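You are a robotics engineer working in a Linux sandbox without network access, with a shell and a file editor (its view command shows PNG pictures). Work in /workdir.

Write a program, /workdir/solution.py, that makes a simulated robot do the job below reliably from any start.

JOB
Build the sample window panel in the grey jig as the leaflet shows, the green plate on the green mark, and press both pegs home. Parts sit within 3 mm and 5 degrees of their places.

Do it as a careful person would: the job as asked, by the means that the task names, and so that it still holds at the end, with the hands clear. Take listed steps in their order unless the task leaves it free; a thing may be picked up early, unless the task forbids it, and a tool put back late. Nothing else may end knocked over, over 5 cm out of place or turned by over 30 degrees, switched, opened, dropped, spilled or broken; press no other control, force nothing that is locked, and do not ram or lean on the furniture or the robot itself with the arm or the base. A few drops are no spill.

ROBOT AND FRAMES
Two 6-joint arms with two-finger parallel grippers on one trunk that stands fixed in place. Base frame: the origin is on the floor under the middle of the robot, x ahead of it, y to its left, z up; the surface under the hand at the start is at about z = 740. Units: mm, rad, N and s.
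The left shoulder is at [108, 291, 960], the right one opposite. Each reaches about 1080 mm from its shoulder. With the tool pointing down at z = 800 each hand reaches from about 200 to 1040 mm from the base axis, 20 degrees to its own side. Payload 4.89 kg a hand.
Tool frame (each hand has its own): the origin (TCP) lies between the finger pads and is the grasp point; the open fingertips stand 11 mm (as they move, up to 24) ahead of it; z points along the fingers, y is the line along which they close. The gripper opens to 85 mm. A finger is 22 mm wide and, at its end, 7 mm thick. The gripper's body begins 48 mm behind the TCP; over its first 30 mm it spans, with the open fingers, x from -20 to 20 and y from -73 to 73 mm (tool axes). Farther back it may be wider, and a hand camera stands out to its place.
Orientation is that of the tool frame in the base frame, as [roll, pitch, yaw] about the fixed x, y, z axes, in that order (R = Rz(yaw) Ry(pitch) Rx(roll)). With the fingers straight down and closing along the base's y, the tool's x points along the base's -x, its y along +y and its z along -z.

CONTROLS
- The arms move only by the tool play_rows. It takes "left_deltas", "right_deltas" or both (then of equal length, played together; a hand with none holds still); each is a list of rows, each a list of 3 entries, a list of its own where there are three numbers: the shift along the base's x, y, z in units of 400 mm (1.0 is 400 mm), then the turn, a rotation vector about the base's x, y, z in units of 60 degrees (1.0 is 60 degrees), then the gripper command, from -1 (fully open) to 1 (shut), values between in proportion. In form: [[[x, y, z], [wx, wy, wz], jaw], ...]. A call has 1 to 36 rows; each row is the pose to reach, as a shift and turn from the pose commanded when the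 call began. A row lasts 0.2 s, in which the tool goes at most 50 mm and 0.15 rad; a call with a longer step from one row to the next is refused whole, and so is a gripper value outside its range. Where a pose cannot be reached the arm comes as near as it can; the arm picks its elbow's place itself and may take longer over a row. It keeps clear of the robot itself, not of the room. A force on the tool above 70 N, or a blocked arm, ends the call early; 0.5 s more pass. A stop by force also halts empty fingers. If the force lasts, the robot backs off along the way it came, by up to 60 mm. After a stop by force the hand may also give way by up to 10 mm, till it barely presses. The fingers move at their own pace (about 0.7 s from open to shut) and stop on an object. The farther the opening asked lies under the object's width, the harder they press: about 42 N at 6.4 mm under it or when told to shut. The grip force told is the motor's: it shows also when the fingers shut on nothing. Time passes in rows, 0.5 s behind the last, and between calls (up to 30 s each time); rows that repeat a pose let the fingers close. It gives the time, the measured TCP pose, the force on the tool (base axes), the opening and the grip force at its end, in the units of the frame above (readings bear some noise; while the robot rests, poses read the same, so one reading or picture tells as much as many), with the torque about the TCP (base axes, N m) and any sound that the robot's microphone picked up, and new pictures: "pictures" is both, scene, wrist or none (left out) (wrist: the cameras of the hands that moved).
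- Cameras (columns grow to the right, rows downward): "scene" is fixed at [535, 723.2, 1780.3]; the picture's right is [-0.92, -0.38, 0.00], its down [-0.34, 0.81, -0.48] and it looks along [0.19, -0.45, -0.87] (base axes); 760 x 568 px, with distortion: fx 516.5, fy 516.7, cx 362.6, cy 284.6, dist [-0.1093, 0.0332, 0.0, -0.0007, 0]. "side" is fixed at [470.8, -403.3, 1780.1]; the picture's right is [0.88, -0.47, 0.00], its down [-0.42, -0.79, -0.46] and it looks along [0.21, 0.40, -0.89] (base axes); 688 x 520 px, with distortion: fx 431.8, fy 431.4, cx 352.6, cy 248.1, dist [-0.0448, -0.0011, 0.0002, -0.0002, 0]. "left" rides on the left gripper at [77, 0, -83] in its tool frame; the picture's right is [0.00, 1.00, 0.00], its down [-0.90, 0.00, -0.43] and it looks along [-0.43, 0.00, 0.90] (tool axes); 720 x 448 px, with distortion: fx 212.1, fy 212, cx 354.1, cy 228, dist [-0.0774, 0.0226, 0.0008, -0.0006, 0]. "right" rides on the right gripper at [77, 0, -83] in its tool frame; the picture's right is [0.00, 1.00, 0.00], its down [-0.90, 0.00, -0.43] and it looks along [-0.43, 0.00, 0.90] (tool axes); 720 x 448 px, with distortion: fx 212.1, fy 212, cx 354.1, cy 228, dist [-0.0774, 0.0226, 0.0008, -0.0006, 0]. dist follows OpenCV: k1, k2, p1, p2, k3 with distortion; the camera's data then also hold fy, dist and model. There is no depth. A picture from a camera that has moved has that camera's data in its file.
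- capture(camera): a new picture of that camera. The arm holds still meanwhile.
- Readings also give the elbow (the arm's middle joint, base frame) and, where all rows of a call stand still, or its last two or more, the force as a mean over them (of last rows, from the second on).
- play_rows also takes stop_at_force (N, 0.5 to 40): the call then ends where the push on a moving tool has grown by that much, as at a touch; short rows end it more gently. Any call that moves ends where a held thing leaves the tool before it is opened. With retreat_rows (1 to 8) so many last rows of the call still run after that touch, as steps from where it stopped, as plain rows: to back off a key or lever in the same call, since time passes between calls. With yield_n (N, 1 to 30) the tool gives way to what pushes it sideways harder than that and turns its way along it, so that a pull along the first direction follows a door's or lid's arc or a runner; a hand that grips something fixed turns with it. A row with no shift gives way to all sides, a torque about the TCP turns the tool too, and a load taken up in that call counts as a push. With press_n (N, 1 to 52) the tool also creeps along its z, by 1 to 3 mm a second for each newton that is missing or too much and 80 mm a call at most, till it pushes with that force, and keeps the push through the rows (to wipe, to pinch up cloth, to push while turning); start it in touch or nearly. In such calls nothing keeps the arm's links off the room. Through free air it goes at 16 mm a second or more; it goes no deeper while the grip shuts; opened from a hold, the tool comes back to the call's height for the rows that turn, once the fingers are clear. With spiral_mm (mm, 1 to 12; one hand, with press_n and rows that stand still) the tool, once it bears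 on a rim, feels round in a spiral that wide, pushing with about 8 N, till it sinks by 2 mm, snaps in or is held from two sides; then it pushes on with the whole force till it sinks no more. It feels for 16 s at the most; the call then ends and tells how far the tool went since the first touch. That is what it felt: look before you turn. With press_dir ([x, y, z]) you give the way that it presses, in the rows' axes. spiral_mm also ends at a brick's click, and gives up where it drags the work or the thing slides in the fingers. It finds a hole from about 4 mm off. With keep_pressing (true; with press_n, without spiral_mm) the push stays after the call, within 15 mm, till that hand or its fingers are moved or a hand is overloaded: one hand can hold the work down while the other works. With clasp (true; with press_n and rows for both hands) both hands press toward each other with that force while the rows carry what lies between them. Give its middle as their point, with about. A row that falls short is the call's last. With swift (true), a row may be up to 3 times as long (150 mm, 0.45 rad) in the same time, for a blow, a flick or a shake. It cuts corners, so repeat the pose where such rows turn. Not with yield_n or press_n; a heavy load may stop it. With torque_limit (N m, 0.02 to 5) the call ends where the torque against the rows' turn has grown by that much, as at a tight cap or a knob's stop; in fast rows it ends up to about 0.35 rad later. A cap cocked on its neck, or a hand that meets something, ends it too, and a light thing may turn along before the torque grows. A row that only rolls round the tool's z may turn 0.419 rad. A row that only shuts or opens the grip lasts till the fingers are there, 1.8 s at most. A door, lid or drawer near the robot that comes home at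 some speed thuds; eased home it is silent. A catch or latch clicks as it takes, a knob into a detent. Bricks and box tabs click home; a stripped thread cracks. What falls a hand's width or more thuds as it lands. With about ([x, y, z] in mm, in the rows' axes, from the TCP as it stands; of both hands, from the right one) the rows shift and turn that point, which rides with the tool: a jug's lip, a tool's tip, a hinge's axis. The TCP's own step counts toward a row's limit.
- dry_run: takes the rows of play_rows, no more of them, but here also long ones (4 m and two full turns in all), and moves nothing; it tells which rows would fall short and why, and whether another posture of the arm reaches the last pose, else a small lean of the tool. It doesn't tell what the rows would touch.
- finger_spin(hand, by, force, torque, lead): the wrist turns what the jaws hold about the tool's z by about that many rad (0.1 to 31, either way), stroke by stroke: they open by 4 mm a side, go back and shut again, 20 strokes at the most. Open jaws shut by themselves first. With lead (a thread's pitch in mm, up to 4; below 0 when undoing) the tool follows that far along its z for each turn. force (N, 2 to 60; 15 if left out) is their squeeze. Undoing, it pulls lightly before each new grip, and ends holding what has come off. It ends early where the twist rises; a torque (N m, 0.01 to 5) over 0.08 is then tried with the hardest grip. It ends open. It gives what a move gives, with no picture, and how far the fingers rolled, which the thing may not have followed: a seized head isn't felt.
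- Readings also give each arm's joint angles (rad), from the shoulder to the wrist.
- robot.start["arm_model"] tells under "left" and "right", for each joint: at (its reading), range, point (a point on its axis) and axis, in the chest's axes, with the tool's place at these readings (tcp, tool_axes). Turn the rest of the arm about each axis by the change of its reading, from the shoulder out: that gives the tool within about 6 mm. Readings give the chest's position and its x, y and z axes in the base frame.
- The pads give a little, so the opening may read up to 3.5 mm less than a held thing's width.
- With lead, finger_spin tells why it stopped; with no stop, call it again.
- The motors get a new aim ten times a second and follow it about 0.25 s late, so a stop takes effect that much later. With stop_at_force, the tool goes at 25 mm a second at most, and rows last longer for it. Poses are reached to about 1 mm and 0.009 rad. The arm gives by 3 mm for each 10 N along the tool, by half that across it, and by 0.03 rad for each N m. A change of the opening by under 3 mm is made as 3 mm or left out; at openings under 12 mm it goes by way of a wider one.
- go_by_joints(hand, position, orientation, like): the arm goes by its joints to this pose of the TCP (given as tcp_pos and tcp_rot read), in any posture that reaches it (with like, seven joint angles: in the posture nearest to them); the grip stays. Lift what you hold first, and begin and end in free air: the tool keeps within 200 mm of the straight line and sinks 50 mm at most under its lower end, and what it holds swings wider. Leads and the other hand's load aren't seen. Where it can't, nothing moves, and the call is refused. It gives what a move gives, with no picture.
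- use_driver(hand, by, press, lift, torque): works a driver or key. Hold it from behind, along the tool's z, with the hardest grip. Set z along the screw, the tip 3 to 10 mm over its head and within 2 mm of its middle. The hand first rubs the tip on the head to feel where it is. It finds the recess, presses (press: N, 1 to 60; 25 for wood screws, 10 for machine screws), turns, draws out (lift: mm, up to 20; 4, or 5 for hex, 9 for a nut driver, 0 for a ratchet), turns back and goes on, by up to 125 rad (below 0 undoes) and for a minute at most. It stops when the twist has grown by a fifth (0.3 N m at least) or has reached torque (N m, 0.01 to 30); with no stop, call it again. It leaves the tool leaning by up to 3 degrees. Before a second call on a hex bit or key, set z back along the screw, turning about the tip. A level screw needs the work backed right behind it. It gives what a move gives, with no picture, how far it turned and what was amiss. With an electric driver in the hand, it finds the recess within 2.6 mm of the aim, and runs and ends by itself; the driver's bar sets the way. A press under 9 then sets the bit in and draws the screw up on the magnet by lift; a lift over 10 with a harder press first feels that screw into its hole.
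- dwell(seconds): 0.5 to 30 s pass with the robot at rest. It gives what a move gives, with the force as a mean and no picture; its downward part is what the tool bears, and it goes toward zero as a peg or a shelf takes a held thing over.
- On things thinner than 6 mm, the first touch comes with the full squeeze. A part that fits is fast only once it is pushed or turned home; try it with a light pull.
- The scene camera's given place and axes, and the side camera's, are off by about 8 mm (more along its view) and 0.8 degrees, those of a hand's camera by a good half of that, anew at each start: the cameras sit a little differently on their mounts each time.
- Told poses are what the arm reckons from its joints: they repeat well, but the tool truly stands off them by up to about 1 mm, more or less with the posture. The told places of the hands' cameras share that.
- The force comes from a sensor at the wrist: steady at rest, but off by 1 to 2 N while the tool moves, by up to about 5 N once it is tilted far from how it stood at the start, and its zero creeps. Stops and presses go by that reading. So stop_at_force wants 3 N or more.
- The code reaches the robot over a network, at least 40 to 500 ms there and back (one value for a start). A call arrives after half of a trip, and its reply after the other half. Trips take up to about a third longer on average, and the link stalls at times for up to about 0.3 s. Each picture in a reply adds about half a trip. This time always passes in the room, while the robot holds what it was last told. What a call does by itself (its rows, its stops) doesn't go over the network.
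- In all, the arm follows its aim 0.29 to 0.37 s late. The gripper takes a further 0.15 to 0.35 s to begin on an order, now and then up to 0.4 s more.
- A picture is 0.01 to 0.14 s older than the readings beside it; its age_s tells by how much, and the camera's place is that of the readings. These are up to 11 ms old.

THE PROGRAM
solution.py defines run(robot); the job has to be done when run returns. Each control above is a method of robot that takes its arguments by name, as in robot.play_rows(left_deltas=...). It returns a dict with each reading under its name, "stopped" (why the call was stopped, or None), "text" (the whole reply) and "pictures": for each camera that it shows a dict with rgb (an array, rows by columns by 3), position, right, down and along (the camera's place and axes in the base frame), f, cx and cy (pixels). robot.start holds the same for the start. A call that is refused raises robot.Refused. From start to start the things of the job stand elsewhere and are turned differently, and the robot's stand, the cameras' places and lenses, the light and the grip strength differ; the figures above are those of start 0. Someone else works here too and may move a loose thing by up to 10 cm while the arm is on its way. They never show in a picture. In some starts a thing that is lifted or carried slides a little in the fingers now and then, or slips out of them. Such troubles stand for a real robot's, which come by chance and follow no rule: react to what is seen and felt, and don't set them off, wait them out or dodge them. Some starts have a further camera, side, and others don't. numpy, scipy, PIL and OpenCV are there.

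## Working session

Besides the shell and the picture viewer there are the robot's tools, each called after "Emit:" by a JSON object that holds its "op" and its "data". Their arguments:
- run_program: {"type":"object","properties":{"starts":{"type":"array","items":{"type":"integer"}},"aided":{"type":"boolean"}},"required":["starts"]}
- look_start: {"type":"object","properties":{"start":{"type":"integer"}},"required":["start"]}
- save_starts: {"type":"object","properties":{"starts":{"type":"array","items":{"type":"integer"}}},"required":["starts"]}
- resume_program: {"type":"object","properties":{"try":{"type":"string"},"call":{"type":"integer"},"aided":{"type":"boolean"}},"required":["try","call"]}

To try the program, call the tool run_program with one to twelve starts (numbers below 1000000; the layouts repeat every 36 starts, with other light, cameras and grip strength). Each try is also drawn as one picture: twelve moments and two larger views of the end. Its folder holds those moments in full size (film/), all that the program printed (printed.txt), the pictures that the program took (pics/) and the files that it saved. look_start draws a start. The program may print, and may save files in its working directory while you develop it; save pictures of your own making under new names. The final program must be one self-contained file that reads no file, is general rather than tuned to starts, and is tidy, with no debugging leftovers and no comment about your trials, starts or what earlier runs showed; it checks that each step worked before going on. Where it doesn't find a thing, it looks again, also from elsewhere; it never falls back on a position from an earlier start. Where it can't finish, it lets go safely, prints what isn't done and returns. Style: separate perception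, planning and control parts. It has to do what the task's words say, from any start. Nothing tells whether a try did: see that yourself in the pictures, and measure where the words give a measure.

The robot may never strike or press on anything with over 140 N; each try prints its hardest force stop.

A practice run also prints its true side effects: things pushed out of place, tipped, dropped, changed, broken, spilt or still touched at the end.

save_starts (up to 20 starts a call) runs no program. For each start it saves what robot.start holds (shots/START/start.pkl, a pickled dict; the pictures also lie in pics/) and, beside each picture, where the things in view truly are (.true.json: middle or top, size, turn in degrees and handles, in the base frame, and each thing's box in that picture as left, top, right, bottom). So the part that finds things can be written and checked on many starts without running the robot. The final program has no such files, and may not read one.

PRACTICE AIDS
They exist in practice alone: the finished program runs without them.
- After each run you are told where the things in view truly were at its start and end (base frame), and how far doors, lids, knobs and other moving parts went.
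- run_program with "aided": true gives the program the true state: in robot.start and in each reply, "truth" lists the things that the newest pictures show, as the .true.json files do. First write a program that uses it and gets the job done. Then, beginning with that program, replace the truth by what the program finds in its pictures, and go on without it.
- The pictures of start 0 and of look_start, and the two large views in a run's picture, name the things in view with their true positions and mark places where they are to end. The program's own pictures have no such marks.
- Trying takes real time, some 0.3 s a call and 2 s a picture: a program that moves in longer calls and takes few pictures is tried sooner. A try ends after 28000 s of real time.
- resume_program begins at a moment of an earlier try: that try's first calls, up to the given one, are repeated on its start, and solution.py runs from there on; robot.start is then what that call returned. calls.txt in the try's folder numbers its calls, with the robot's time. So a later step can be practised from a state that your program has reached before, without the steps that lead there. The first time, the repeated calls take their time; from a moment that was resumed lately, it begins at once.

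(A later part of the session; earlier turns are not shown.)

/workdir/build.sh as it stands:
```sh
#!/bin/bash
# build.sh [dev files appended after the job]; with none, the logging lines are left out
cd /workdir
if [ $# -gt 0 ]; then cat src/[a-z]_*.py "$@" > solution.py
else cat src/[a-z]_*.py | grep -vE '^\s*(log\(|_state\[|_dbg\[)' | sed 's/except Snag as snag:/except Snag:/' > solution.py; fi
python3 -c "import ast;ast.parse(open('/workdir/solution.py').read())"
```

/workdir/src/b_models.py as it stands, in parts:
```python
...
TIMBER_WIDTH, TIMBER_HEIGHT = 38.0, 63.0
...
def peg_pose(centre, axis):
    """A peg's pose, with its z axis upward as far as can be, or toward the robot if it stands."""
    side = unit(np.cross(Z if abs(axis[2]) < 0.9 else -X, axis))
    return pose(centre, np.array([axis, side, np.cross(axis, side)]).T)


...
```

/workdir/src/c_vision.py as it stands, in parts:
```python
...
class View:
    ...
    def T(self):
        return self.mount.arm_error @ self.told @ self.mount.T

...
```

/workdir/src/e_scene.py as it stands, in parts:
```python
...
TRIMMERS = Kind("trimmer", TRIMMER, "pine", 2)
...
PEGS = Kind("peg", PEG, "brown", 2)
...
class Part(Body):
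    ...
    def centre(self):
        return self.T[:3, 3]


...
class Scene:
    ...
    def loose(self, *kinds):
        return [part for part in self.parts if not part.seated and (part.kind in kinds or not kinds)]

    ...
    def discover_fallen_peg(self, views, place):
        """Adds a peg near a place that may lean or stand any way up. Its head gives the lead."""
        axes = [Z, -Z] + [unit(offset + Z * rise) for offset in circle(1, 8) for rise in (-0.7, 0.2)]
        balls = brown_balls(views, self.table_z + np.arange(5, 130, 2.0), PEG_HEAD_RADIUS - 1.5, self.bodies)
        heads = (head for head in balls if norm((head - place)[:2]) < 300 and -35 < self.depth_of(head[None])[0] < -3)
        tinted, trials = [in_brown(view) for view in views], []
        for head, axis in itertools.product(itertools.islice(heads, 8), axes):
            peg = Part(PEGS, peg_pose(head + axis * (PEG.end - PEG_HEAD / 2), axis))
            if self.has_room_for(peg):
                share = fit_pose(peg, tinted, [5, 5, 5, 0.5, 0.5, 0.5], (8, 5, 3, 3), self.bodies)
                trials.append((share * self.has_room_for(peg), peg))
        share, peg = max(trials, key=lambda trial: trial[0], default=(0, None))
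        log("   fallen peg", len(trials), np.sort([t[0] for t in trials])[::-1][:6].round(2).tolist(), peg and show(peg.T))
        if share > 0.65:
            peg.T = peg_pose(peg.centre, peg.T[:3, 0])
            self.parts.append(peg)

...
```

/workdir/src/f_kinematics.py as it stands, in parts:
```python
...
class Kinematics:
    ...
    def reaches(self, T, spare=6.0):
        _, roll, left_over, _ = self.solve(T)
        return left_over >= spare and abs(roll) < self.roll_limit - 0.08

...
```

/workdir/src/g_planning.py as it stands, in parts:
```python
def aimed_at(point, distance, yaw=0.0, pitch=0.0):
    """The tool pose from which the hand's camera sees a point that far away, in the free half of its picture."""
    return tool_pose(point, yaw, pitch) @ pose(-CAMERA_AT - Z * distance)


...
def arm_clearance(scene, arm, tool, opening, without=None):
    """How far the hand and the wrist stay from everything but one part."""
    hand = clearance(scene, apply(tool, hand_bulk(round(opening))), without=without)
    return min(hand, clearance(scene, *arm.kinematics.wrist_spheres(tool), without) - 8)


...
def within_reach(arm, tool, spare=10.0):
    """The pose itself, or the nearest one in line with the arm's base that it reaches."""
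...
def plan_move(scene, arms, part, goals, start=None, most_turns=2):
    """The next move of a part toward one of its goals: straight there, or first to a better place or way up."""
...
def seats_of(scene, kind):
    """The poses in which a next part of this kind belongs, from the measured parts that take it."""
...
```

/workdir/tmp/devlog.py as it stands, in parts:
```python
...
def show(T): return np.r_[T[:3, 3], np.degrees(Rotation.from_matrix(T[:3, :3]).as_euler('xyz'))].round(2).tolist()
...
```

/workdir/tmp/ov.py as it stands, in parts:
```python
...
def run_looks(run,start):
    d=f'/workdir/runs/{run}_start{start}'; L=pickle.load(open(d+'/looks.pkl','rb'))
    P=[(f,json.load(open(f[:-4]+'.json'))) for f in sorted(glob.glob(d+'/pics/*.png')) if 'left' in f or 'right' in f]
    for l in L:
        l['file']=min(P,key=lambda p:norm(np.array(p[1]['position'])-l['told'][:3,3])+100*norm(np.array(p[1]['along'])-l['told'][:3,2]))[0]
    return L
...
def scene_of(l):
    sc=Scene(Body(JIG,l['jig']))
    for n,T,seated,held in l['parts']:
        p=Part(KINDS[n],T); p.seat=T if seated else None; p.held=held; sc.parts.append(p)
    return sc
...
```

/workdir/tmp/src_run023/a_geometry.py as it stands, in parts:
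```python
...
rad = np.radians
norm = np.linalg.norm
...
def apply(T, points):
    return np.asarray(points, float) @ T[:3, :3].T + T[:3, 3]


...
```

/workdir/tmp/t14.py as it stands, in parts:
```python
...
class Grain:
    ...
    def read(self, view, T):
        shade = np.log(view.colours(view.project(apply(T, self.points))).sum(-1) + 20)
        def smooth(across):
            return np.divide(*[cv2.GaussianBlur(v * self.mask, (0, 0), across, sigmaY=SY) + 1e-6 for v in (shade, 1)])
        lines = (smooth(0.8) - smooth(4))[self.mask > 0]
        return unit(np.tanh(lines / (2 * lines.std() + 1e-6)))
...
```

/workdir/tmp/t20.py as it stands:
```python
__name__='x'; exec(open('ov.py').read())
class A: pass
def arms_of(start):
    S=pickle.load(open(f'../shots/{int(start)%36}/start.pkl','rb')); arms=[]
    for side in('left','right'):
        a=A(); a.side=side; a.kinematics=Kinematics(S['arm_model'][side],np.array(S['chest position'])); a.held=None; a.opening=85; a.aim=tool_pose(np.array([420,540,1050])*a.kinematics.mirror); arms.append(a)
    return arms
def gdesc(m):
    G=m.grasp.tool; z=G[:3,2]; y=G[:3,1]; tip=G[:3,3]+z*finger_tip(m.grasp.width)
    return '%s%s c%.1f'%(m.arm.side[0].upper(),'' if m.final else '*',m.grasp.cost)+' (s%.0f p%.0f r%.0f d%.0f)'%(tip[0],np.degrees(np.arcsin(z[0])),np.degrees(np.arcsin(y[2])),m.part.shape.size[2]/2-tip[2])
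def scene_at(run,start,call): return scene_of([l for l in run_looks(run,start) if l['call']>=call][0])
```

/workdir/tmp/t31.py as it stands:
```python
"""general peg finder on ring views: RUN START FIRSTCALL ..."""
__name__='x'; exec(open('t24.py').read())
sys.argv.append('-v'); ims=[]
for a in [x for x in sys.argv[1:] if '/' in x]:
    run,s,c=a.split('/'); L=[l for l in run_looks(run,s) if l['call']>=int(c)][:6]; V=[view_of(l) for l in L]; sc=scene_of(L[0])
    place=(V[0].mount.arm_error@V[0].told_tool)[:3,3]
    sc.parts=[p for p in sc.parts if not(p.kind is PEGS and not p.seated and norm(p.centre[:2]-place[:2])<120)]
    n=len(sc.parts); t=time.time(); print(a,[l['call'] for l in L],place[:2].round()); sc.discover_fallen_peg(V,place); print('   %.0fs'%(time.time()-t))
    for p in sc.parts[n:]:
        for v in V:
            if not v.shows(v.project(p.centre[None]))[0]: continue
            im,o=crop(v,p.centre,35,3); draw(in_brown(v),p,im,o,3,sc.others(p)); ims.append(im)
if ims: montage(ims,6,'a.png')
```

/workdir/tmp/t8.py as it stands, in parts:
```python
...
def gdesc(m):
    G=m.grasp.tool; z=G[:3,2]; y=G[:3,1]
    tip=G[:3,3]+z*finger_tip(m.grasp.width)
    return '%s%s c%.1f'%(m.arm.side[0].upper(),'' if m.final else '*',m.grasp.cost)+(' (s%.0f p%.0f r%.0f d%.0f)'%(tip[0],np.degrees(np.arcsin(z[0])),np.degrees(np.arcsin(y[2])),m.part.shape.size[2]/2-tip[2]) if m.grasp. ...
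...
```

```bash
cd /workdir/tmp; sed -i 's/for rise in (-0.7, 0.2)/for rise in (-1, -0.2, 0.6)/' ../src/e_scene.py; cd ..; ./build.sh tmp/devlog.py; cd tmp; python3 t31.py 023/22/548 023/35/502; grep -n "peg" $(ls -d ../runs/*023*/*22* 2>/dev/null | head -1)/printed.txt 2>/dev/null | tail -20; cat sum.sh; python3 - <<'EOF'
__name__='x'; exec(open('t24.py').read())
L=[l for l in run_looks('023','22') if l['call']>=548][:6]; sc=scene_of(L[0])
for p in sc.parts: print(p.kind.name,p.seated,p.centre.round())
print(sc.jig.T[:3,3])
EOF
```

```text
023/22/548 [550, 552, 554, 556, 558, 560] [643. 173.]
   fallen peg 154 [0.72, 0.61, 0.58, 0.58, 0.56, 0.53] [730.19 318.54 842.55  32.27  49.56 -84.93]
   14s
023/35/502 [503, 505, 507, 509, 511, 513] [727. 247.]
   fallen peg 145 [0.9, 0.75, 0.69, 0.69, 0.68, 0.67] [724.27 267.5  757.92   1.59  59.49  90.29]
   14s
#!/bin/bash
# sum.sh RUN START... : short summary of logs
r=$1; shift
for s in "$@"; do echo "== $s"; grep -E "\] move|TROUBLE|SNAG|STOP|CHANGED|NONE|Error|peg height|fallen|found|HARNESS" /workdir/runs/${r}_start$s/log.txt | grep -vE "refit board|move .* [LR] c0.0|has been dropped" | sed 's/off(part axes)//; s/  */ /g; s/time_s.*//; s/\(\.[0-9]\)[0-9]/\1/g; s/,//g' | cut -c1-125; done
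board True [730. 163. 826.]
stud True [812. 161. 790.]
stud True [649. 162. 789.]
sole plate True [729. 325. 790.]
head plate True [731.   1. 790.]
trimmer True [732.  88. 789.]
trimmer True [727. 238. 791.]
insulation block True [731.  44. 789.]
insulation block True [731. 280. 789.]
peg stand False [903. 590. 755.]
peg True [729. 325. 822.]
[729.9  161.81 758.56]
```

View /workdir/tmp/a.png

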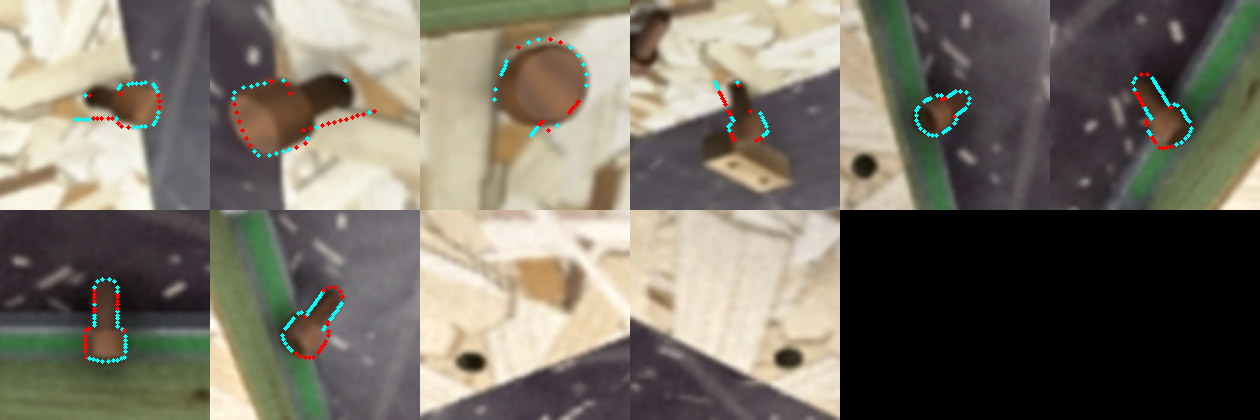

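```bash
cd /workdir/tmp; ./sum.sh 023 29 | tail -20; cat > t33.py <<'EOF'
__name__='x'; exec(open('t24.py').read())
L=[l for l in run_looks('023','35') if l['call']>=502][:6]; sc=scene_of(L[0]); arms=arms_of(35)
sc.parts=[p for p in sc.parts if not(p.kind is PEGS and not p.seated and norm(p.centre[:2]-[727,247])<120)]
a=rad(59.5); peg=Part(PEGS,peg_pose(np.array([724.3,267.5,758]),np.array([0,np.cos(a),-np.sin(a)]))); sc.parts.append(peg)
t=time.time(); m=plan_move(sc,arms,peg,seats_of(sc,PEGS)); print(m and gdesc(m), time.time()-t)
L=run_looks('023','29'); sc=scene_of(L[-1]); arms=arms_of(29)
for p in sc.parts: print(p.kind.name,p.seated,show(p.T))
print(sc.jig.T[:3,3],[ (a.kinematics.base) for a in arms])
for p in sc.loose(TRIMMERS):
    t=time.time(); m=plan_move(sc,arms,p,seats_of(sc,TRIMMERS)); print(m and gdesc(m), time.time()-t)
EOF
python3 t33.py; cat ../src/f_kinematics.py
```

```text
[250] move trimmer L* c16.6 (s-18 p34 r75 d32) [945.7 0.0 761.4 -87.9 -0.1 -85.3]
[256] TROUBLE the fingers met something at the trimmer
[271] move trimmer L* c16.9 (s-36 p34 r-75 d32) [945.5 0.6 760.7 -87.5 0.0 -85.3]
[274] TROUBLE the fingers met something at the trimmer
[290] move trimmer L* c16.9 (s-36 p34 r75 d32) [945.2 2.2 760.0 -88.8 0.1 -85.2]
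[293] TROUBLE the fingers met something at the trimmer
[308] move trimmer L* c12.1 (s-36 p0 r-75 d32) [946.3 0.3 759.6 -87.5 -0.5 -85.6]
[312] STOP stopped in row 1 (left hand): the held thing left the tool; the commanded pose is now the measured one
[313] TROUBLE the fingers did not close on the trimmer
[326] fallen trimmer 0.6 [763.7 -252.4 756.9 70.6 -0.5 0.6]
[326] found trimmer [766.9 -267.0 742.3 66.8 -0.2 0.2]
[326] TROUBLE no hand can take the trimmer
[339] TROUBLE no hand can take the trimmer
[352] TROUBLE no hand can take the trimmer
[364] TROUBLE no hand can take the trimmer
[376] TROUBLE no hand can take the trimmer
[389] TROUBLE no hand can take the trimmer
[401] TROUBLE no hand can take the trimmer
[413] TROUBLE no hand can take the trimmer
[426] TROUBLE no hand can take the trimmer
L* c0.0 (s-13 p10 r0 d20) 0.28534960746765137
board False [ 776.16 -220.15  776.45    0.      0.      0.03]
stud True [649.84 109.72 788.52   0.    -0.31 -89.97]
stud True [812.71 110.17 788.6    0.01  -0.41  90.02]
sole plate True [730.95 270.03 788.68  -0.01   0.4  179.99]
head plate True [731.33 -51.62 789.     0.01  -0.53  -0.08]
trimmer True [731.25 185.1  788.2    0.    -0.35   0.01]
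insulation block False [ 766.7  -447.8   770.45    0.      0.    136.79]
insulation block False [ 929.25 -387.5   770.45    0.      0.     -2.72]
peg stand False [905.16 534.48 753.95   0.     0.    90.06]
trimmer False [ 771.42 -266.78  741.79   66.62   -0.33   -0.17]
[731.17 109.68 757.95] [array([ 59.9, 420.1, 960. ]), array([  59.9, -419.9,  960. ])]
None 0.03763318061828613
# ======================================================================================
# Planning: reach, paths, grasps
# ======================================================================================

TRUNK_FRONT = 280.0  # the wrists stay ahead of this
CAMERA_AT = np.array([77.0, 0.0, -83.0])  # in the tool frame


class Kinematics:
    """Closed-form reach of one arm, from the model that the robot tells."""

    def __init__(self, model, chest):
        points, axes, tcp = np.array(model["point"]), np.array(model["axis"]), np.array(model["tcp"])
        pitch_axis, pointing = axes[1], np.array(model["tool_axes"])[2]

        def in_arm_plane(vector):
            return norm(vector - pitch_axis * (vector @ pitch_axis))

        self.mirror = np.array([1, np.sign(points[0, 1]), 1])
        self.base = points[0] + chest
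        self.hand = (tcp - points[5]) @ pointing
        wrist = tcp - self.hand * pointing
        self.upper, self.fore = in_arm_plane(points[3] - points[1]), in_arm_plane(points[4] - points[3])
        self.link, self.sideways = in_arm_plane(wrist - points[4]), abs((wrist - points[0]) @ pitch_axis)
        self.roll_limit = model["range"][6][1]

    def solve(self, T):
        """The arm's heading, the last joint's angle, the reach to spare and the wrist link's direction."""
        tool_x, tool_y, pointing = T[:3, :3].T * self.mirror
        wrist = (T[:3, 3] - self.base) * self.mirror - self.hand * pointing
        radius = np.sqrt(max(wrist[0] ** 2 + wrist[1] ** 2 - self.sideways ** 2, 1.0))
        heading = np.arctan2(wrist[1], wrist[0]) + np.arctan2(self.sideways, radius)
        outward = np.array([np.cos(heading), np.sin(heading), 0])
        pitch = np.arctan2(-pointing[2], pointing @ outward)
        link = outward * np.sin(pitch) + Z * np.cos(pitch)
        stretch = np.hypot(radius - self.link * np.sin(pitch), wrist[2] - self.link * np.cos(pitch))
        roll = np.arctan2(-self.mirror[1] * link @ tool_y, -link @ tool_x)
        spare = min(self.upper + self.fore - stretch, stretch - 250, radius - 280, self.base[0] + wrist[0] - TRUNK_FRONT)
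        return heading, roll, spare, link * self.mirror

    def wrist_spheres(self, T):
        """Centres and radii of spheres that fill the wrist at a tool pose."""
        heading, _, _, link = self.solve(T)
        sideways = np.array([-np.sin(heading), np.cos(heading), 0]) * self.mirror
        wrist = T[:3, 3] - self.hand * T[:3, 2]
        centres = [wrist + T[:3, 2] * s for s in (90, 45, 0, -25)] + [wrist - link * self.link / 2]
        centres += [wrist - link * self.link + sideways * s for s in (0, 45, 90, 135)] + [wrist - link * (self.link + 25)]
        return np.array(centres), 44.0

    def reaches(self, T, spare=6.0):
        _, roll, left_over, _ = self.solve(T)
        return left_over >= spare and abs(roll) < self.roll_limit - 0.08

    def coordinates(self, T):
        """Position, lean and a yaw that is continuous over the last joint's range."""
        lean = turn_between(-Z, T[:3, 2])
        heading, roll, _, _ = self.solve(T)
        about = self.mirror[1] * (roll + heading)
        return np.r_[T[:3, 3], lean[:2], about + wrap(yaw_of(expm(-lean) @ T[:3, :3] @ DOWN) - about)]

    def line(self, start, goal, shift=45.0, turn=0.14, ease=True):
        """Tool poses from start to goal, at most shift and turn apart."""
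        a, b = self.coordinates(start), self.coordinates(goal)
        span = b - a
        rows = max(norm(span[:3]) / shift, (norm(span[3:5]) + abs(span[5])) / turn)
        count = max(1, int(np.ceil(rows + (2 if ease and rows > 1 else 0))))
        paces = np.minimum(np.minimum(np.arange(1, count + 1), np.arange(count, 0, -1)) / 3, 1) if ease else np.ones(count)
        steps = a + span * (np.cumsum(paces) / paces.sum())[:, None]
        return [pose(c[:3], expm([c[3], c[4], 0]) @ expm(Z * c[5]) @ DOWN) for c in steps]


def tool_pose(position, yaw=0.0, pitch=0.0, roll=0.0):
    """The tool pointing down, turned by yaw; a positive pitch leans its tip away from its camera."""
    return pose(position, expm(Z * yaw) @ expm(-Y * pitch) @ expm(X * roll) @ DOWN)
```

```bash
cd /workdir; cat src/m_control.py; sed -n 1,209p src/b_models.py
```

```text
# ======================================================================================
# Control: one arm with its gripper and camera
# ======================================================================================

COMPLIANCE = np.array([0.15, 0.15, 0.3])  # mm for each N, in the tool's axes


class Trouble(Exception):
    """A step did not work out."""


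class Dropped(Trouble):
    """A part has left the fingers."""


class Link:
    """The robot and its newest readings."""

    def __init__(self, robot):
        self.robot, self.readings = robot, dict(robot.start)

    def call(self, name, **arguments):
        try:
            reply = getattr(self.robot, name)(**arguments)
        except self.robot.Refused as refusal:
            raise Trouble(f"{name} was refused: {refusal}") from refusal
        self.readings.update(reply)
        return reply


class Arm:
    """Rows count from the commanded pose, which is not told: aim keeps track of it."""

    def __init__(self, link, side):
        self.link, self.side = link, side
        self.kinematics = Kinematics(link.readings["arm_model"][side], np.array(link.readings["chest position"]))
        self.mount = Mount()
        self.jaw = 1 - 2 * min(self.opening, 85.0) / 85
        self.aim, self.landings = self.tool, 1
        self.free_force = self.force
        self.held, self.hold = None, None  # the part in the fingers, and its pose in the tool frame
        self.watch = None

    def reading(self, name):
        return self.link.readings[f"{self.side}_{name}"]

    @property
    def told_tool(self):
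        return pose(self.reading("tcp_pos"), Rotation.from_euler("xyz", self.reading("tcp_rot")).as_matrix())

    @property
    def tool(self):
        return self.mount.arm_error @ self.told_tool

    @property
    def pads(self):
        return self.tool @ pose(Z * 9)

    def take(self, part, hold):
        self.held, self.hold, part.T = part, hold, self.tool @ hold

    def set_error(self, error):
        """Takes on how the poses that this arm tells are off."""
        self.aim = error @ inv(self.mount.arm_error) @ self.aim
        self.mount.arm_error = error

    @property
    def opening(self):
        return float(self.reading("grip_width"))

    @property
    def force(self):
        return np.array(self.reading("contact_force"))

    @property
    def push(self):
        """The force that has come up since the last move through free air."""
        return self.force - self.free_force

    def play(self, poses, **options):
        """Plays tool poses as rows. Tells why the robot stopped early, if it did."""
        stopped = None
        while poses and not stopped:
            turns = [norm(difference(T, self.aim)[3:]) for T in poses[:36]]
            count = next((i + 1 for i, turn in enumerate(turns) if turn > 2.8), len(turns))
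            steps = [difference(T, self.aim) for T in poses[:count]]
            rows = [[(s[:3] / 400).tolist(), (s[3:] / rad(60)).tolist(), float(self.jaw)] for s in steps]
            stopped = self.link.call("play_rows", **{f"{self.side}_deltas": rows}, **options)["stopped"]
            self.aim, poses = poses[count - 1], poses[count:]
        axes = self.tool[:3, :3]
        unloaded = shifted(self.tool, -axes @ (COMPLIANCE * (self.push @ axes)))
        if stopped or "press_n" in options or norm(difference(unloaded, self.aim)[:3]) > 4:
            self.aim, self.landings = unloaded, 1
        if self.held:
            self.held.T = self.tool @ self.hold
            if self.opening < 6 or "left the tool" in (stopped or ""):
                lost, self.held = self.held, None
                raise Dropped(f"the {lost.kind.name} has slipped out of the fingers")
        return stopped

    def follow(self, poses):
        """Plays rows through free air. Each landing there tells a little more of the commanded pose."""
        stopped = self.play(poses)
        if stopped:
            raise Trouble(f"the {self.side} arm was stopped: {stopped}")
        self.free_force = self.force
        self.landings = min(self.landings + 1, 8)
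        self.aim = nudged(self.aim, difference(self.tool, self.aim) / self.landings)

    def move(self, goal, shift=45.0):
        self.follow(self.kinematics.line(self.aim, goal, shift))

    def feel(self, goal, force, step=5.0):
        """Goes toward a pose till the push grows by force. Tells whether it met something."""
        return bool(self.play(self.kinematics.line(self.aim, goal, step, ease=False), stop_at_force=force))

    def ask_opening(self, width):
        """Sets the opening that the next rows carry."""
        self.jaw = float(np.clip(1 - 2 * width / 85, -1, 1))

    def set_opening(self, width):
        self.ask_opening(width)
        self.play([self.aim])

    def look(self):
        picture = self.link.call("capture", camera=self.side)["pictures"][self.side]
        fingers_hide = self.held is None or self.held.shape in (BOARD, PEG)
        return View(picture, self.mount, self.told_tool, gripper_boxes(self.opening)[:None if fingers_hide else 2])


# ======================================================================================
# Models of the things (each in its own frame: origin in the middle, x along it, z up)
# ======================================================================================

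TIMBER_WIDTH, TIMBER_HEIGHT = 38.0, 63.0
NOTCH_WIDTH, NOTCH_DEPTH = 39.2, 8.0
PLATE_AT, STUD_AT, TRIMMER_AT = 161.0, 81.0, 75.0  # from the panel's middle
JIG_THICKNESS, POCKET_DEPTH, BOARD_THICKNESS = 18.0, 14.0, 9.0
PEG_HEAD, PEG_SHANK = 12.0, 29.0  # their lengths
PEG_HEAD_RADIUS, PEG_SHANK_RADIUS, PEG_TIP_RADIUS = 10.5, 6.0, 4.75
PEG_LYING = pose((0, 0, 8.9), expm(Y * rad(10)))  # how a peg lies over a point of a level surface


class Shape:
    """The visible edges of a thing, as closely spaced samples, and its bulk, as boxes."""

    def __init__(self, size, boxes):
        self.size = np.array(size, float)
        self.boxes = np.array(boxes, float).reshape(-1, 2, 3)
        self.hull = np.array([[self.boxes[:, 0].min(0), self.boxes[:, 1].max(0)]])
        self.opaque = self.boxes + np.array([[0.15], [-0.15]])  # what surely hides its own far edges
        self.samples = np.zeros((0, 4, 3))  # point, tangent, normals of the two faces that meet
        self.tags = np.zeros(0, "U8")

    def bulk(self):
        return surface_points(self.hull, 22)

    def add_edge(self, a, b, face, other_face, tag, spacing=4.0, margin=1.5):
        a, b = np.array(a, float), np.array(b, float)
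        length, tangent = norm(b - a), unit(b - a)
        count = max(2, int(length / spacing))
        for s in np.linspace(margin, length - margin, count):
            self._add([a + tangent * s, tangent, face, other_face], tag)

    def add_outline(self, corners, z, face, tag, walls=True, **options):
        """A closed outline at height z, with the material on its left."""
        for a, b in zip(corners, np.roll(corners, -1, axis=0)):
            wall = np.cross(unit(np.r_[np.subtract(b, a), 0]), Z) if walls else face
            self.add_edge([*a, z], [*b, z], face, wall, tag, **options)

    def add_hole(self, x, y, z, radius):
        for angle in np.linspace(0, 2 * np.pi, int(radius * 3), endpoint=False):
            out = np.array([np.cos(angle), np.sin(angle), 0])
            self._add([np.array([x, y, z]) + radius * out, np.cross(out, Z), Z, -out], "hole")

    def _add(self, sample, tag):
        self.samples = np.concatenate([self.samples, [sample]])
        self.tags = np.append(self.tags, tag)

    def edges_from(self, eye):
        """Points, tangents and tags of the edges that face an eye (given in the shape's frame)."""
        points, tangents, face, other_face = self.samples.transpose(1, 0, 2)
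        sight = unit(eye - points)
        first, second = (face * sight).sum(1), (other_face * sight).sum(1)
        shown = np.maximum(first, second) > 0.08
        return points[shown], tangents[shown], self.tags[shown]


class PegShape(Shape):
    """A peg with its tip toward +x. Being round, it has an outline that depends on where it is seen from."""

    def __init__(self):
        self.end = (PEG_HEAD + PEG_SHANK) / 2
        self.neck = PEG_HEAD - self.end
        self.barrels = (-self.end, self.neck, PEG_HEAD_RADIUS), (self.neck, self.end, PEG_SHANK_RADIUS)
        super().__init__((2 * self.end, 2 * PEG_HEAD_RADIUS, 2 * PEG_HEAD_RADIUS),
                         [box((a, b), (-r, r), (-r, r)) for a, b, r in self.barrels])
        self.opaque = self.boxes * [1, 0.68, 0.68]

    def edges_from(self, eye):
        toward = unit(eye * [0, 1, 1])
        aside = np.cross(X, toward)
        edges = [(X * x + s * r * aside, X) for a, b, r in self.barrels for x in np.arange(a + 2, b - 1, 2.0) for s in (-1, 1)]
        for x, r, facing in ((-self.end, PEG_HEAD_RADIUS, -1), (self.neck, PEG_HEAD_RADIUS, 1), (self.end, PEG_TIP_RADIUS, 1)):
            half = toward * (-1 if (eye[0] - x) * facing > 0 else 1)
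            for angle in np.linspace(-1.2, 1.2, int(r)):
                out = half * np.cos(angle) + aside * np.sin(angle)
                if x != self.neck or abs(r * np.sin(angle)) > PEG_SHANK_RADIUS + 0.5:
                    edges.append((X * x + r * out, np.cross(X, out)))
        return *np.array(edges).transpose(1, 0, 2), np.full(len(edges), "top")


def rectangle(x, y):
    return np.array([(x[0], y[0]), (x[1], y[0]), (x[1], y[1]), (x[0], y[1])], float)


def beam_shape(length, width, height, notch_at=None, bevel=0.9):
    """A beam with eased edges; with notch_at it has two notches in its +y face, that far from its middle."""
    x, y, z = length / 2, width / 2, height / 2
    floor = y - NOTCH_DEPTH
    outline, boxes = [(-x, -y), (x, -y), (x, y)], [box((-x, x), (-y, y), (-z, z))]
    if notch_at:
        inner, outer = notch_at - NOTCH_WIDTH / 2, notch_at + NOTCH_WIDTH / 2
        outline += [(outer, y), (outer, floor), (inner, floor), (inner, y),
                    (-inner, y), (-inner, floor), (-outer, floor), (-outer, y)]
        boxes = [box((-x, x), (-y, floor), (-z, z))]
        boxes += [box(span, (-y, y), (-z, z)) for span in ((-x, -outer), (-inner, inner), (outer, x))]
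    outline = np.array(outline + [(-x, y)])
    shape = Shape((length, width, height), boxes)
    shape.add_outline(outline, z - bevel, Z, "top")
    shape.add_outline(outline, bevel - z, -Z, "bottom")
    for before, corner, after in zip(np.roll(outline, 1, 0), outline, np.roll(outline, -1, 0)):
        a, b = unit(np.r_[corner - before, 0]), unit(np.r_[after - corner, 0])
        if np.cross(a, b)[2] > 0:
            shape.add_edge([*corner, -z], [*corner, z], np.cross(a, Z), np.cross(b, Z), "upright", margin=4.0)
    return shape


def plate_shape():
    shape = beam_shape(240.0, TIMBER_WIDTH, TIMBER_HEIGHT, STUD_AT)
    shape.add_hole(0, 0, TIMBER_HEIGHT / 2, 6.0)
    return shape


def board_shape():
    x, y, z, window_x, window_y = 180.0, 100.0, BOARD_THICKNESS / 2, 55.5, 61.5
    boxes = [box((s * window_x, s * x), (-y, y), (-z, z)) for s in (-1, 1)]
    boxes += [box((-x, x), (s * window_y, s * y), (-z, z)) for s in (-1, 1)]
    shape = Shape((2 * x, 2 * y, 2 * z), boxes)
    shape.add_outline(rectangle((-x, x), (-y, y)), z, Z, "top", spacing=6.0)
    shape.add_outline(rectangle((-window_x, window_x), (-window_y, window_y))[::-1], z, Z, "top")
    for s in (-1, 1):
        shape.add_hole(s * PLATE_AT, 0, z, 6.3)
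    return shape


def ring_shape(radius):
    shape = Shape((2 * radius, 2 * radius, 0), [box((0, 0), (0, 0), (0, 0))])
    shape.add_hole(0, 0, 0, radius)
    return shape


def jig_shape():
    """The jig; its origin is on its floor, and its +y end bears the green mark."""
    boxes = [box((-139, 139), (-199, 199), (-JIG_THICKNESS, 0))]
    for sx in (-1, 1):
        for sy in (-1, 1):
            boxes += [box((sx * 120.5, sx * 136), (sy * 127, sy * 196), (0, POCKET_DEPTH)),
                      box((sx * 87, sx * 136), (sy * 180.5, sy * 196), (0, POCKET_DEPTH)),
                      box((sx * 103, sx * 136), (sy * 127, sy * 141.5), (0, POCKET_DEPTH))]
    shape = Shape((278, 398, 0), boxes)
    for s in (-1, 1):
        shape.add_edge((s * 139, -120, 0), (s * 139, 120, 0), Z, Z, "rim", spacing=6.0)
        shape.add_outline(rectangle((-134.7, -115.7), (s * 60 - 25.3, s * 60 + 25.3)), 0, Z, "label", walls=False)
    shape.add_outline(rectangle((-99.8, 99.5), (142.0, 178.8)), 0, Z, "mark", walls=False)
    shape.add_outline(rectangle((-100.1, 100.2), (-180.0, -142.7)), 0, Z, "mark", walls=False)
    return shape


def leaflet_shape():
    """The room that the leaflet and its pallet take up behind the jig, in the jig's frame."""
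    steps = [box((258 + 0.7 * (z - 32), 600), (-225, 225), (z, z + 15)) for z in range(32, 300, 15)]
    return Shape((342, 450, 330), [box((258, 600), (-240, 240), (-JIG_THICKNESS, 32))] + steps)


def peg_pose(centre, axis):
    """A peg's pose, with its z axis upward as far as can be, or toward the robot if it stands."""
    side = unit(np.cross(Z if abs(axis[2]) < 0.9 else -X, axis))
    return pose(centre, np.array([axis, side, np.cross(axis, side)]).T)


def finger_tip(opening):
    """How far the fingertips stand ahead of the TCP."""
    return np.sqrt(57.5 ** 2 - (opening / 2 - 5.5) ** 2) - 33.0


def gripper_boxes(opening):
    """The bulk of the fingers, their links and the palm, in the tool frame."""
    tip, y = finger_tip(opening), opening / 2
    boxes = [box((-32, 32), (-42, 42), (-140, -72)), box((-20, 20), (-45, 45), (-80, -50))]
    for s in (-1, 1):
        boxes += [box((-11, 11), (s * y, s * (y + 8)), (tip - 38, tip)),
                  box((-8, 8), (s * y, s * (y + 13)), (tip - 38, tip - 17)),
                  box((-18, 18), (s * y, s * (y + 15)), (tip - 55, tip - 37)),
                  box((-14, 14), (s * y, s * (y + 32)), (-90, tip - 44)),
                  box((-20, 20), (s * (y / 2 + 2), s * (y + 15)), (-90, tip - 50))]
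    return np.array(boxes)


@functools.lru_cache(maxsize=None)
def hand_bulk(opening):
    """Points on the surface of the whole hand, with its camera, in the tool frame."""
    fittings = [box((64, 104), (-15, 15), (-116, -75)), box((32, 70), (-6, 6), (-135, -98)),
                box((-58, -30), (-20, 20), (-122, -72))]
    return np.concatenate([surface_points(gripper_boxes(opening)[2:], 11), surface_points(fittings, 20),
                           surface_points(gripper_boxes(opening)[:2], 20)])


PLATE = plate_shape()
STUD = beam_shape(298.6, TIMBER_WIDTH, TIMBER_HEIGHT, TRIMMER_AT)
TRIMMER = beam_shape(139.0, TIMBER_WIDTH, TIMBER_HEIGHT)
BLOCK = beam_shape(122.0, 46.0, 61.0, bevel=1.8)
BOARD = board_shape()
PEG = PegShape()
PEG_FACE = ring_shape(PEG_HEAD_RADIUS - 0.1)
BOARD_HOLE = ring_shape(6.3)
STAND = beam_shape(100.0, 40.0, 28.0)
JIG = jig_shape()
LEAFLET = leaflet_shape()


class Body:
    """A shape at a pose."""

    def __init__(self, shape, T):
        self.shape, self.T = shape, T
```

```bash
cd /workdir; ls runs/023_start29 | head; sed -n '/^\[2[345][0-9]\]/p;/^\[27[0-9]\]/p;/^\[29[0-9]\]/p;/^\[3[01][0-9]\]/p' runs/023_start29/log.txt | cut -c1-230 | tail -60; sed -n '252,257p;310,314p' runs/023_start29/calls.txt | cut -c1-400
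```

```text
calls.txt
film
film.png
log.txt
looks.pkl
pics
printed.txt
solution.py
[230]     refit trimmer True [0.91] [ 0.2 -1.2  0.1] [11.8  1.7 -0.2]
[230] move trimmer L* c16.6 (s-18 p34 r-75 d32) [945.96, 0.29, 760.1, -87.5, -0.16, -85.49]
[232]     refit trimmer True [0.86] [ 0.5 -0.4 -0.2] [ 0.6 -1.8 -0.6]
[233] TROUBLE the fingers met something at the trimmer
[247]     refit board True [0.99] [ 0.3 -0.2  0. ] [ 0.   0.  -0.5]
[247]     refit trimmer True [0.97] [-0.8  1.3  0.5] [-17.6   1.9   0.6]
[250]     refit trimmer True [0.85] [ 0.5 -2.3 -0.5] [ 8.9 -3.1  0.7]
[250] move trimmer L* c16.6 (s-18 p34 r75 d32) [945.75, 0.03, 761.45, -87.97, -0.14, -85.32]
[254]     refit trimmer True [0.83] [-0.2  2.3 -0.5] [-26.2  -2.8   5.9]
[256] TROUBLE the fingers met something at the trimmer
[271]     refit trimmer True [0.9] [-0.2 -2.1 -0.4] [12.4  0.5  1.4]
[271] move trimmer L* c16.9 (s-36 p34 r-75 d32) [945.55, 0.62, 760.75, -87.53, 0.05, -85.39]
[273]     refit trimmer True [0.82] [0.3 0.4 0. ] [ 6.6 -0.9 -0.3]
[274] TROUBLE the fingers met something at the trimmer
[290]     refit trimmer True [0.87] [-1.7 -1.1 -0.4] [-9.7 -1.6  4. ]
[290] move trimmer L* c16.9 (s-36 p34 r75 d32) [945.22, 2.21, 760.07, -88.82, 0.18, -85.26]
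[292]     refit trimmer True [0.84] [-0.3  0.9 -0.2] [-15.4   3.4  -5.5]
[293] TROUBLE the fingers met something at the trimmer
[306]     refit board True [0.93] [ 0. -0.  0.] [ 0.   0.  -0.5]
[306]     refit trimmer True [0.88] [2.  0.3 0.6] [24.8  0.4 -1.3]
[308]     refit trimmer True [0.95] [ 0.3 -0.7  0.6] [13.5  2.7 -6.6]
[308] move trimmer L* c12.1 (s-36 p0 r-75 d32) [946.36, 0.33, 759.6, -87.5, -0.58, -85.65]
[310]     refit trimmer True [0.84] [-0.5  0.4 -0.6] [4.5 0.1 0.6]
[312] STOP stopped in row 1 (left hand): the held thing left the tool; the commanded pose is now the measured one
[312]    gripped 0.0 18.5 [ 0.1 -1.1  8. ]
[313] TROUBLE the fingers did not close on the trimmer
252 644.2 s play_rows
253 645.9 s play_rows
254 646.2 s capture
255 647.4 s play_rows
256 649.5 s play_rows
257 652.3 s play_rows
310 774.3 s capture
311 776.6 s play_rows
312 778.6 s play_rows
313 781.3 s play_rows
314 784.1 s play_rows
```

```bash
cd /workdir/tmp; python3 ov.py 023 29 249 254 307 311 -r; cat ov.py | head -50
```

```text
"""ov.py RUN START CALL... : overlay of the model as it was AFTER the look at these calls (or before with -b)"""
exec(open('/workdir/tmp/dev.py').read())
KINDS={v.name:v for v in list(globals().values()) if isinstance(v,Kind)}
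def run_looks(run,start):
    d=f'/workdir/runs/{run}_start{start}'; L=pickle.load(open(d+'/looks.pkl','rb'))
    P=[(f,json.load(open(f[:-4]+'.json'))) for f in sorted(glob.glob(d+'/pics/*.png')) if 'left' in f or 'right' in f]
    for l in L:
        l['file']=min(P,key=lambda p:norm(np.array(p[1]['position'])-l['told'][:3,3])+100*norm(np.array(p[1]['along'])-l['told'][:3,2]))[0]
    return L
def view_of(l):
    M=Mount(); M.T,M.arm_error,M.balance=l['mount']; return loadview(l['file'],M,l['opening'],any(h and n!='board' for n,T,s,h in l['parts']))
def scene_of(l):
    sc=Scene(Body(JIG,l['jig']))
    for n,T,seated,held in l['parts']:
        p=Part(KINDS[n],T); p.seat=T if seated else None; p.held=held; sc.parts.append(p)
    return sc
if __name__=='__main__':
    a=[x for x in sys.argv[1:] if x[0]!='-']; L=run_looks(a[0],a[1]); ims=[]
    for c in map(int,a[2:]):
        l=min(L,key=lambda l:abs(l['call']-c)); v=view_of(l); sc=scene_of(l)
        im=overlay(v,[] if '-r' in sys.argv else sc.parts,sc.bodies,s=2 if len(a)==3 else 1,mask=False); cv2.putText(im,str(l['call']),(5,20),0,.7,(255,255,0),2); ims.append(im)
    montage(ims,1 if len(ims)==1 else 2,'/workdir/tmp/a.png')
```

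View /workdir/tmp/a.png

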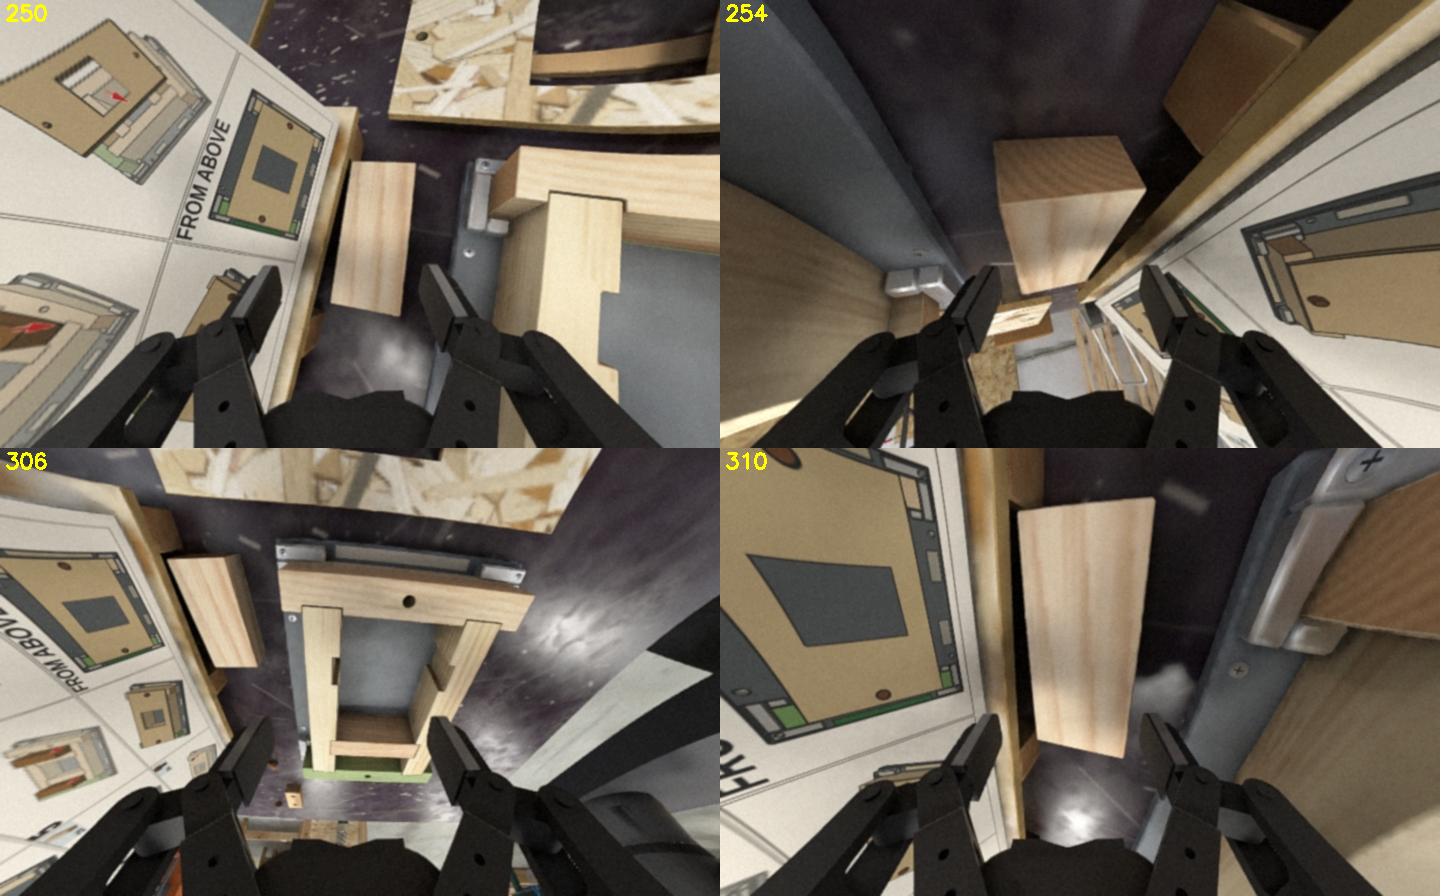

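```bash
cd /workdir/tmp; cat t21.py | head -40; timeout 500 python3 t21.py plan 2>&1 | tail -40
```

```text
__name__='x'; exec(open('t8.py').read())
def built(s):
    sc,arms=true_scene(s)
    for kinds in((SOLE,HEAD),(STUDS,),(TRIMMERS,),(BLOCKS,),(SHEATHING,)):
        for k in kinds:
            for p in sc.loose(k): p.T=p.seat=seats_of(sc,k)[0]
    return sc,arms
if 'list' in sys.argv:
  for s in range(36):
    sc,arms=built(s)
    print(s,np.rint(sc.jig.T[:2,3]),[(np.rint(t['centre'][:2]).tolist(),t.get('yaw'),int(norm(np.array(t['centre'][:2])-arms[0].kinematics.base[:2]))) for t in truth(s) if 'peg' in t['name']])
if 'plan' in sys.argv:
  for s in range(36):
    out=[]
    for flip in (0,np.pi):
      sc,arms=built(s); t0=time.time()
      for p,t in zip(sc.loose(PEGS),[t for t in truth(s) if 'peg' in t['name']]): p.T=lying(PEG,flat_pose(*t['centre'][:2],740,rad(t['yaw'])+flip))
      n=0
      while sc.loose(PEGS) and n<8:
        n+=1
        ms=[plan_move(sc,arms,p,seats_of(sc,PEGS)) for p in sc.loose(PEGS)]
        if not any(ms): out.append('FAIL'); break
        m=min((m for m in ms if m),key=lambda m:m.cost)
        out.append('%s%s%.1f'%(m.arm.side[0].upper(),'' if m.final else '*',m.grasp.cost))
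        m.part.T=m.goal; m.part.seat=m.goal if m.final else None
      out.append('(%.0fs) |'%(time.time()-t0))
    print(s,' '.join(out),flush=True)
if 'map' in sys.argv:
  par=int(sys.argv[-1])
  for s in range(par,36,2):
    sc,arms=built(s); t0=time.time()
    for p,t in zip(sc.loose(PEGS),[t for t in truth(s) if 'peg' in t['name']]):
      rel=np.array(t['centre'][:2])-sc.jig.T[:2,3]; bad=[]
      for yaw in range(0,360,20):
        p.T=lying(PEG,flat_pose(*t['centre'][:2],740,rad(yaw)))
        if not plan_move(sc,arms,p,seats_of(sc,PEGS)): bad.append(yaw)
      if bad: print(s,np.rint(rel),np.rint(t['centre'][:2]),bad,flush=True)
0 L0.0 L*0.0 R0.0 (2s) | L0.0 L*0.0 L0.0 (1s) |
1 L0.0 L1.4 (0s) | L*0.0 L0.0 L*0.1 R0.0 (3s) |
2 L0.0 L*0.1 R0.0 (1s) | L0.0 L*0.0 L0.0 (1s) |
3 L0.0 L*0.0 R0.0 (2s) | L*0.0 R0.0 L*0.0 L1.4 (3s) |
4 L*0.0 R0.0 L*0.1 L0.0 (1s) | L0.0 L1.4 (0s) |
5 L0.0 L1.4 (0s) | L0.0 L0.0 (0s) |
6 L*0.0 R0.0 L*0.1 L0.0 (3s) | L0.0 L0.0 (0s) |
7 L0.0 L*0.0 R0.0 (1s) | L0.0 L0.0 (0s) |
8 L0.0 L*0.1 R0.0 (1s) | L0.0 L1.4 (0s) |
9 L0.0 L*6.1 R0.0 (1s) | L*0.0 R0.0 L*6.0 L0.0 (3s) |
10 L0.0 L*0.0 L0.0 (2s) | L*1.1 L0.0 L*2.0 R0.0 (2s) |
11 L0.0 L0.0 (0s) | L0.0 L*0.1 R0.0 (2s) |
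12 L1.4 L*0.0 L0.0 (2s) | L0.0 L*1.0 L0.0 (1s) |
13 L0.0 L0.0 (0s) | L*0.0 R0.0 L*1.0 L0.0 (2s) |
14 L0.0 L1.4 (0s) | L1.4 L*0.0 L0.0 (1s) |
15 L0.0 L0.0 (0s) | L0.0 L*0.0 R0.0 (1s) |
16 L0.0 L0.0 (0s) | L1.0 L*0.0 L0.0 (2s) |
17 L0.0 L1.4 (0s) | L0.0 L*1.0 R0.0 (1s) |
18 L*0.0 L0.0 L*0.0 L0.0 (1s) | L0.0 L*0.0 L0.0 (2s) |
19 L*0.0 L0.0 L*8.3 L0.0 (2s) | L0.0 L*8.4 R0.0 (1s) |
20 L0.0 L1.4 (0s) | L1.4 L*1.0 R0.0 (1s) |
21 L0.0 L*8.8 R0.0 (2s) | L0.0 L1.4 (0s) |
22 L*6.8 L0.0 FAIL (1s) | L0.0 L*0.1 R0.0 (2s) |
23 L0.0 L0.0 (0s) | L0.0 L*0.0 R0.0 (2s) |
24 L0.0 L0.0 (0s) | L0.0 L1.0 (0s) |
25 L0.0 L*4.1 R0.0 (1s) | L1.4 L*4.0 L0.0 (1s) |
26 L0.0 L0.0 (0s) | L0.0 L*0.0 R0.0 (1s) |
27 L0.0 L*0.0 R0.0 (1s) | L0.0 L0.0 (0s) |
28 L0.0 L*4.9 L0.0 (1s) | L0.0 L*4.9 R0.0 (2s) |
29 L0.0 L*0.0 R0.0 (1s) | L*1.1 L0.0 L*2.0 L0.0 (5s) |
30 L0.0 L*0.0 R0.0 (1s) | L0.0 L0.0 (0s) |
31 L0.0 L0.0 (0s) | L*0.0 L0.0 L*0.0 R0.0 (2s) |
32 L0.0 L*2.1 R0.0 (1s) | L0.0 L*1.1 L0.0 (2s) |
33 L0.0 L*1.0 R0.0 (1s) | L0.0 L1.4 (0s) |
34 L*4.0 L0.0 L*4.9 R0.0 (2s) | L*4.0 L0.0 L*4.9 L0.0 (1s) |
35 L0.0 L0.0 (0s) | L0.0 L*1.0 R0.0 (1s) |
```

```bash
cd /workdir/tmp; cat > t34.py <<'EOF'
__name__='x'; exec(open('t20.py').read())
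for run,s in [('024',x) for x in (37,39,42,45,46,49,54,55,57,58,64,70)]:
    sc=scene_of(run_looks(run,s)[-1]); arms=arms_of(s); out=[]
    for arm in arms:
        near, far = (apply(sc.jig.T, (0, y, TIMBER_HEIGHT)) for y in (-50, 50))
        pitch = next((p for p in rad([-15, -5, 5]) if arm.kinematics.reaches(aimed_at(far, 220, 0, p), 10)), rad(15))
        for tool in (aimed_at(near, 220, 0, pitch + rad(25)), aimed_at(far, 220, 0, pitch)):
            t2=within_reach(arm,tool); out.append('%s p%.0f d%.0f c%.0f'%(arm.side[0],np.degrees(pitch),norm(t2[:3,3]-tool[:3,3]),arm_clearance(sc,arm,t2,85)))
    for y in(-161,161):
        P=apply(sc.jig.T,(0,y,63)); arm=min(arms,key=lambda arm: norm(P - arm.kinematics.base)); h=np.arctan2(*(P - arm.kinematics.base)[1::-1])
        tool=aimed_at(P,185,h); t2=within_reach(arm,tool); out.append('H%s d%.0f c%.0f'%(arm.side[0],norm(t2[:3,3]-tool[:3,3]),arm_clearance(sc,arm,t2,85)))
    print(s,sc.jig.T[:2,3].round(),' | '.join(out))
EOF
python3 t34.py
```

```text
37 [631. 110.] l p-15 d0 c22 | l p-15 d0 c22 | r p5 d0 c22 | r p5 d0 c22 | Hr d0 c22 | Hl d0 c22
39 [680. -40.] l p-5 d0 c22 | l p-5 d0 c22 | r p-5 d0 c22 | r p-5 d0 c22 | Hr d0 c22 | Hl d0 c22
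42 [630.  10.] l p-15 d0 c22 | l p-15 d0 c22 | r p-5 d0 c22 | r p-5 d0 c22 | Hr d0 c22 | Hl d0 c22
45 [680. -40.] l p-5 d0 c22 | l p-5 d0 c22 | r p-5 d0 c22 | r p-5 d0 c22 | Hr d0 c22 | Hl d0 c22
46 [730. 160.] l p-15 d0 c22 | l p-15 d0 c22 | r p15 d0 c22 | r p15 d25 c22 | Hr d0 c22 | Hl d0 c22
49 [631. -40.] l p-15 d0 c22 | l p-15 d0 c22 | r p-15 d0 c22 | r p-15 d0 c22 | Hr d0 c22 | Hl d0 c22
54 [780. 111.] l p-5 d0 c22 | l p-5 d0 c22 | r p15 d0 c22 | r p15 d25 c22 | Hr d0 c22 | Hl d0 c22
55 [680. 160.] l p-15 d0 c22 | l p-15 d0 c22 | r p15 d0 c22 | r p15 d0 c22 | Hr d0 c22 | Hl d0 c22
57 [730.   9.] l p-5 d0 c22 | l p-5 d0 c22 | r p5 d0 c22 | r p5 d0 c22 | Hr d0 c22 | Hl d0 c22
58 [730. 160.] l p-15 d0 c22 | l p-15 d0 c22 | r p15 d0 c22 | r p15 d25 c22 | Hr d0 c22 | Hl d0 c22
64 [730.  61.] l p-5 d0 c22 | l p-5 d0 c22 | r p15 d0 c22 | r p15 d0 c22 | Hr d0 c22 | Hl d0 c22
70 [730.  57.] l p-5 d0 c22 | l p-5 d0 c22 | r p15 d0 c22 | r p15 d0 c22 | Hr d0 c22 | Hl d0 c22
```

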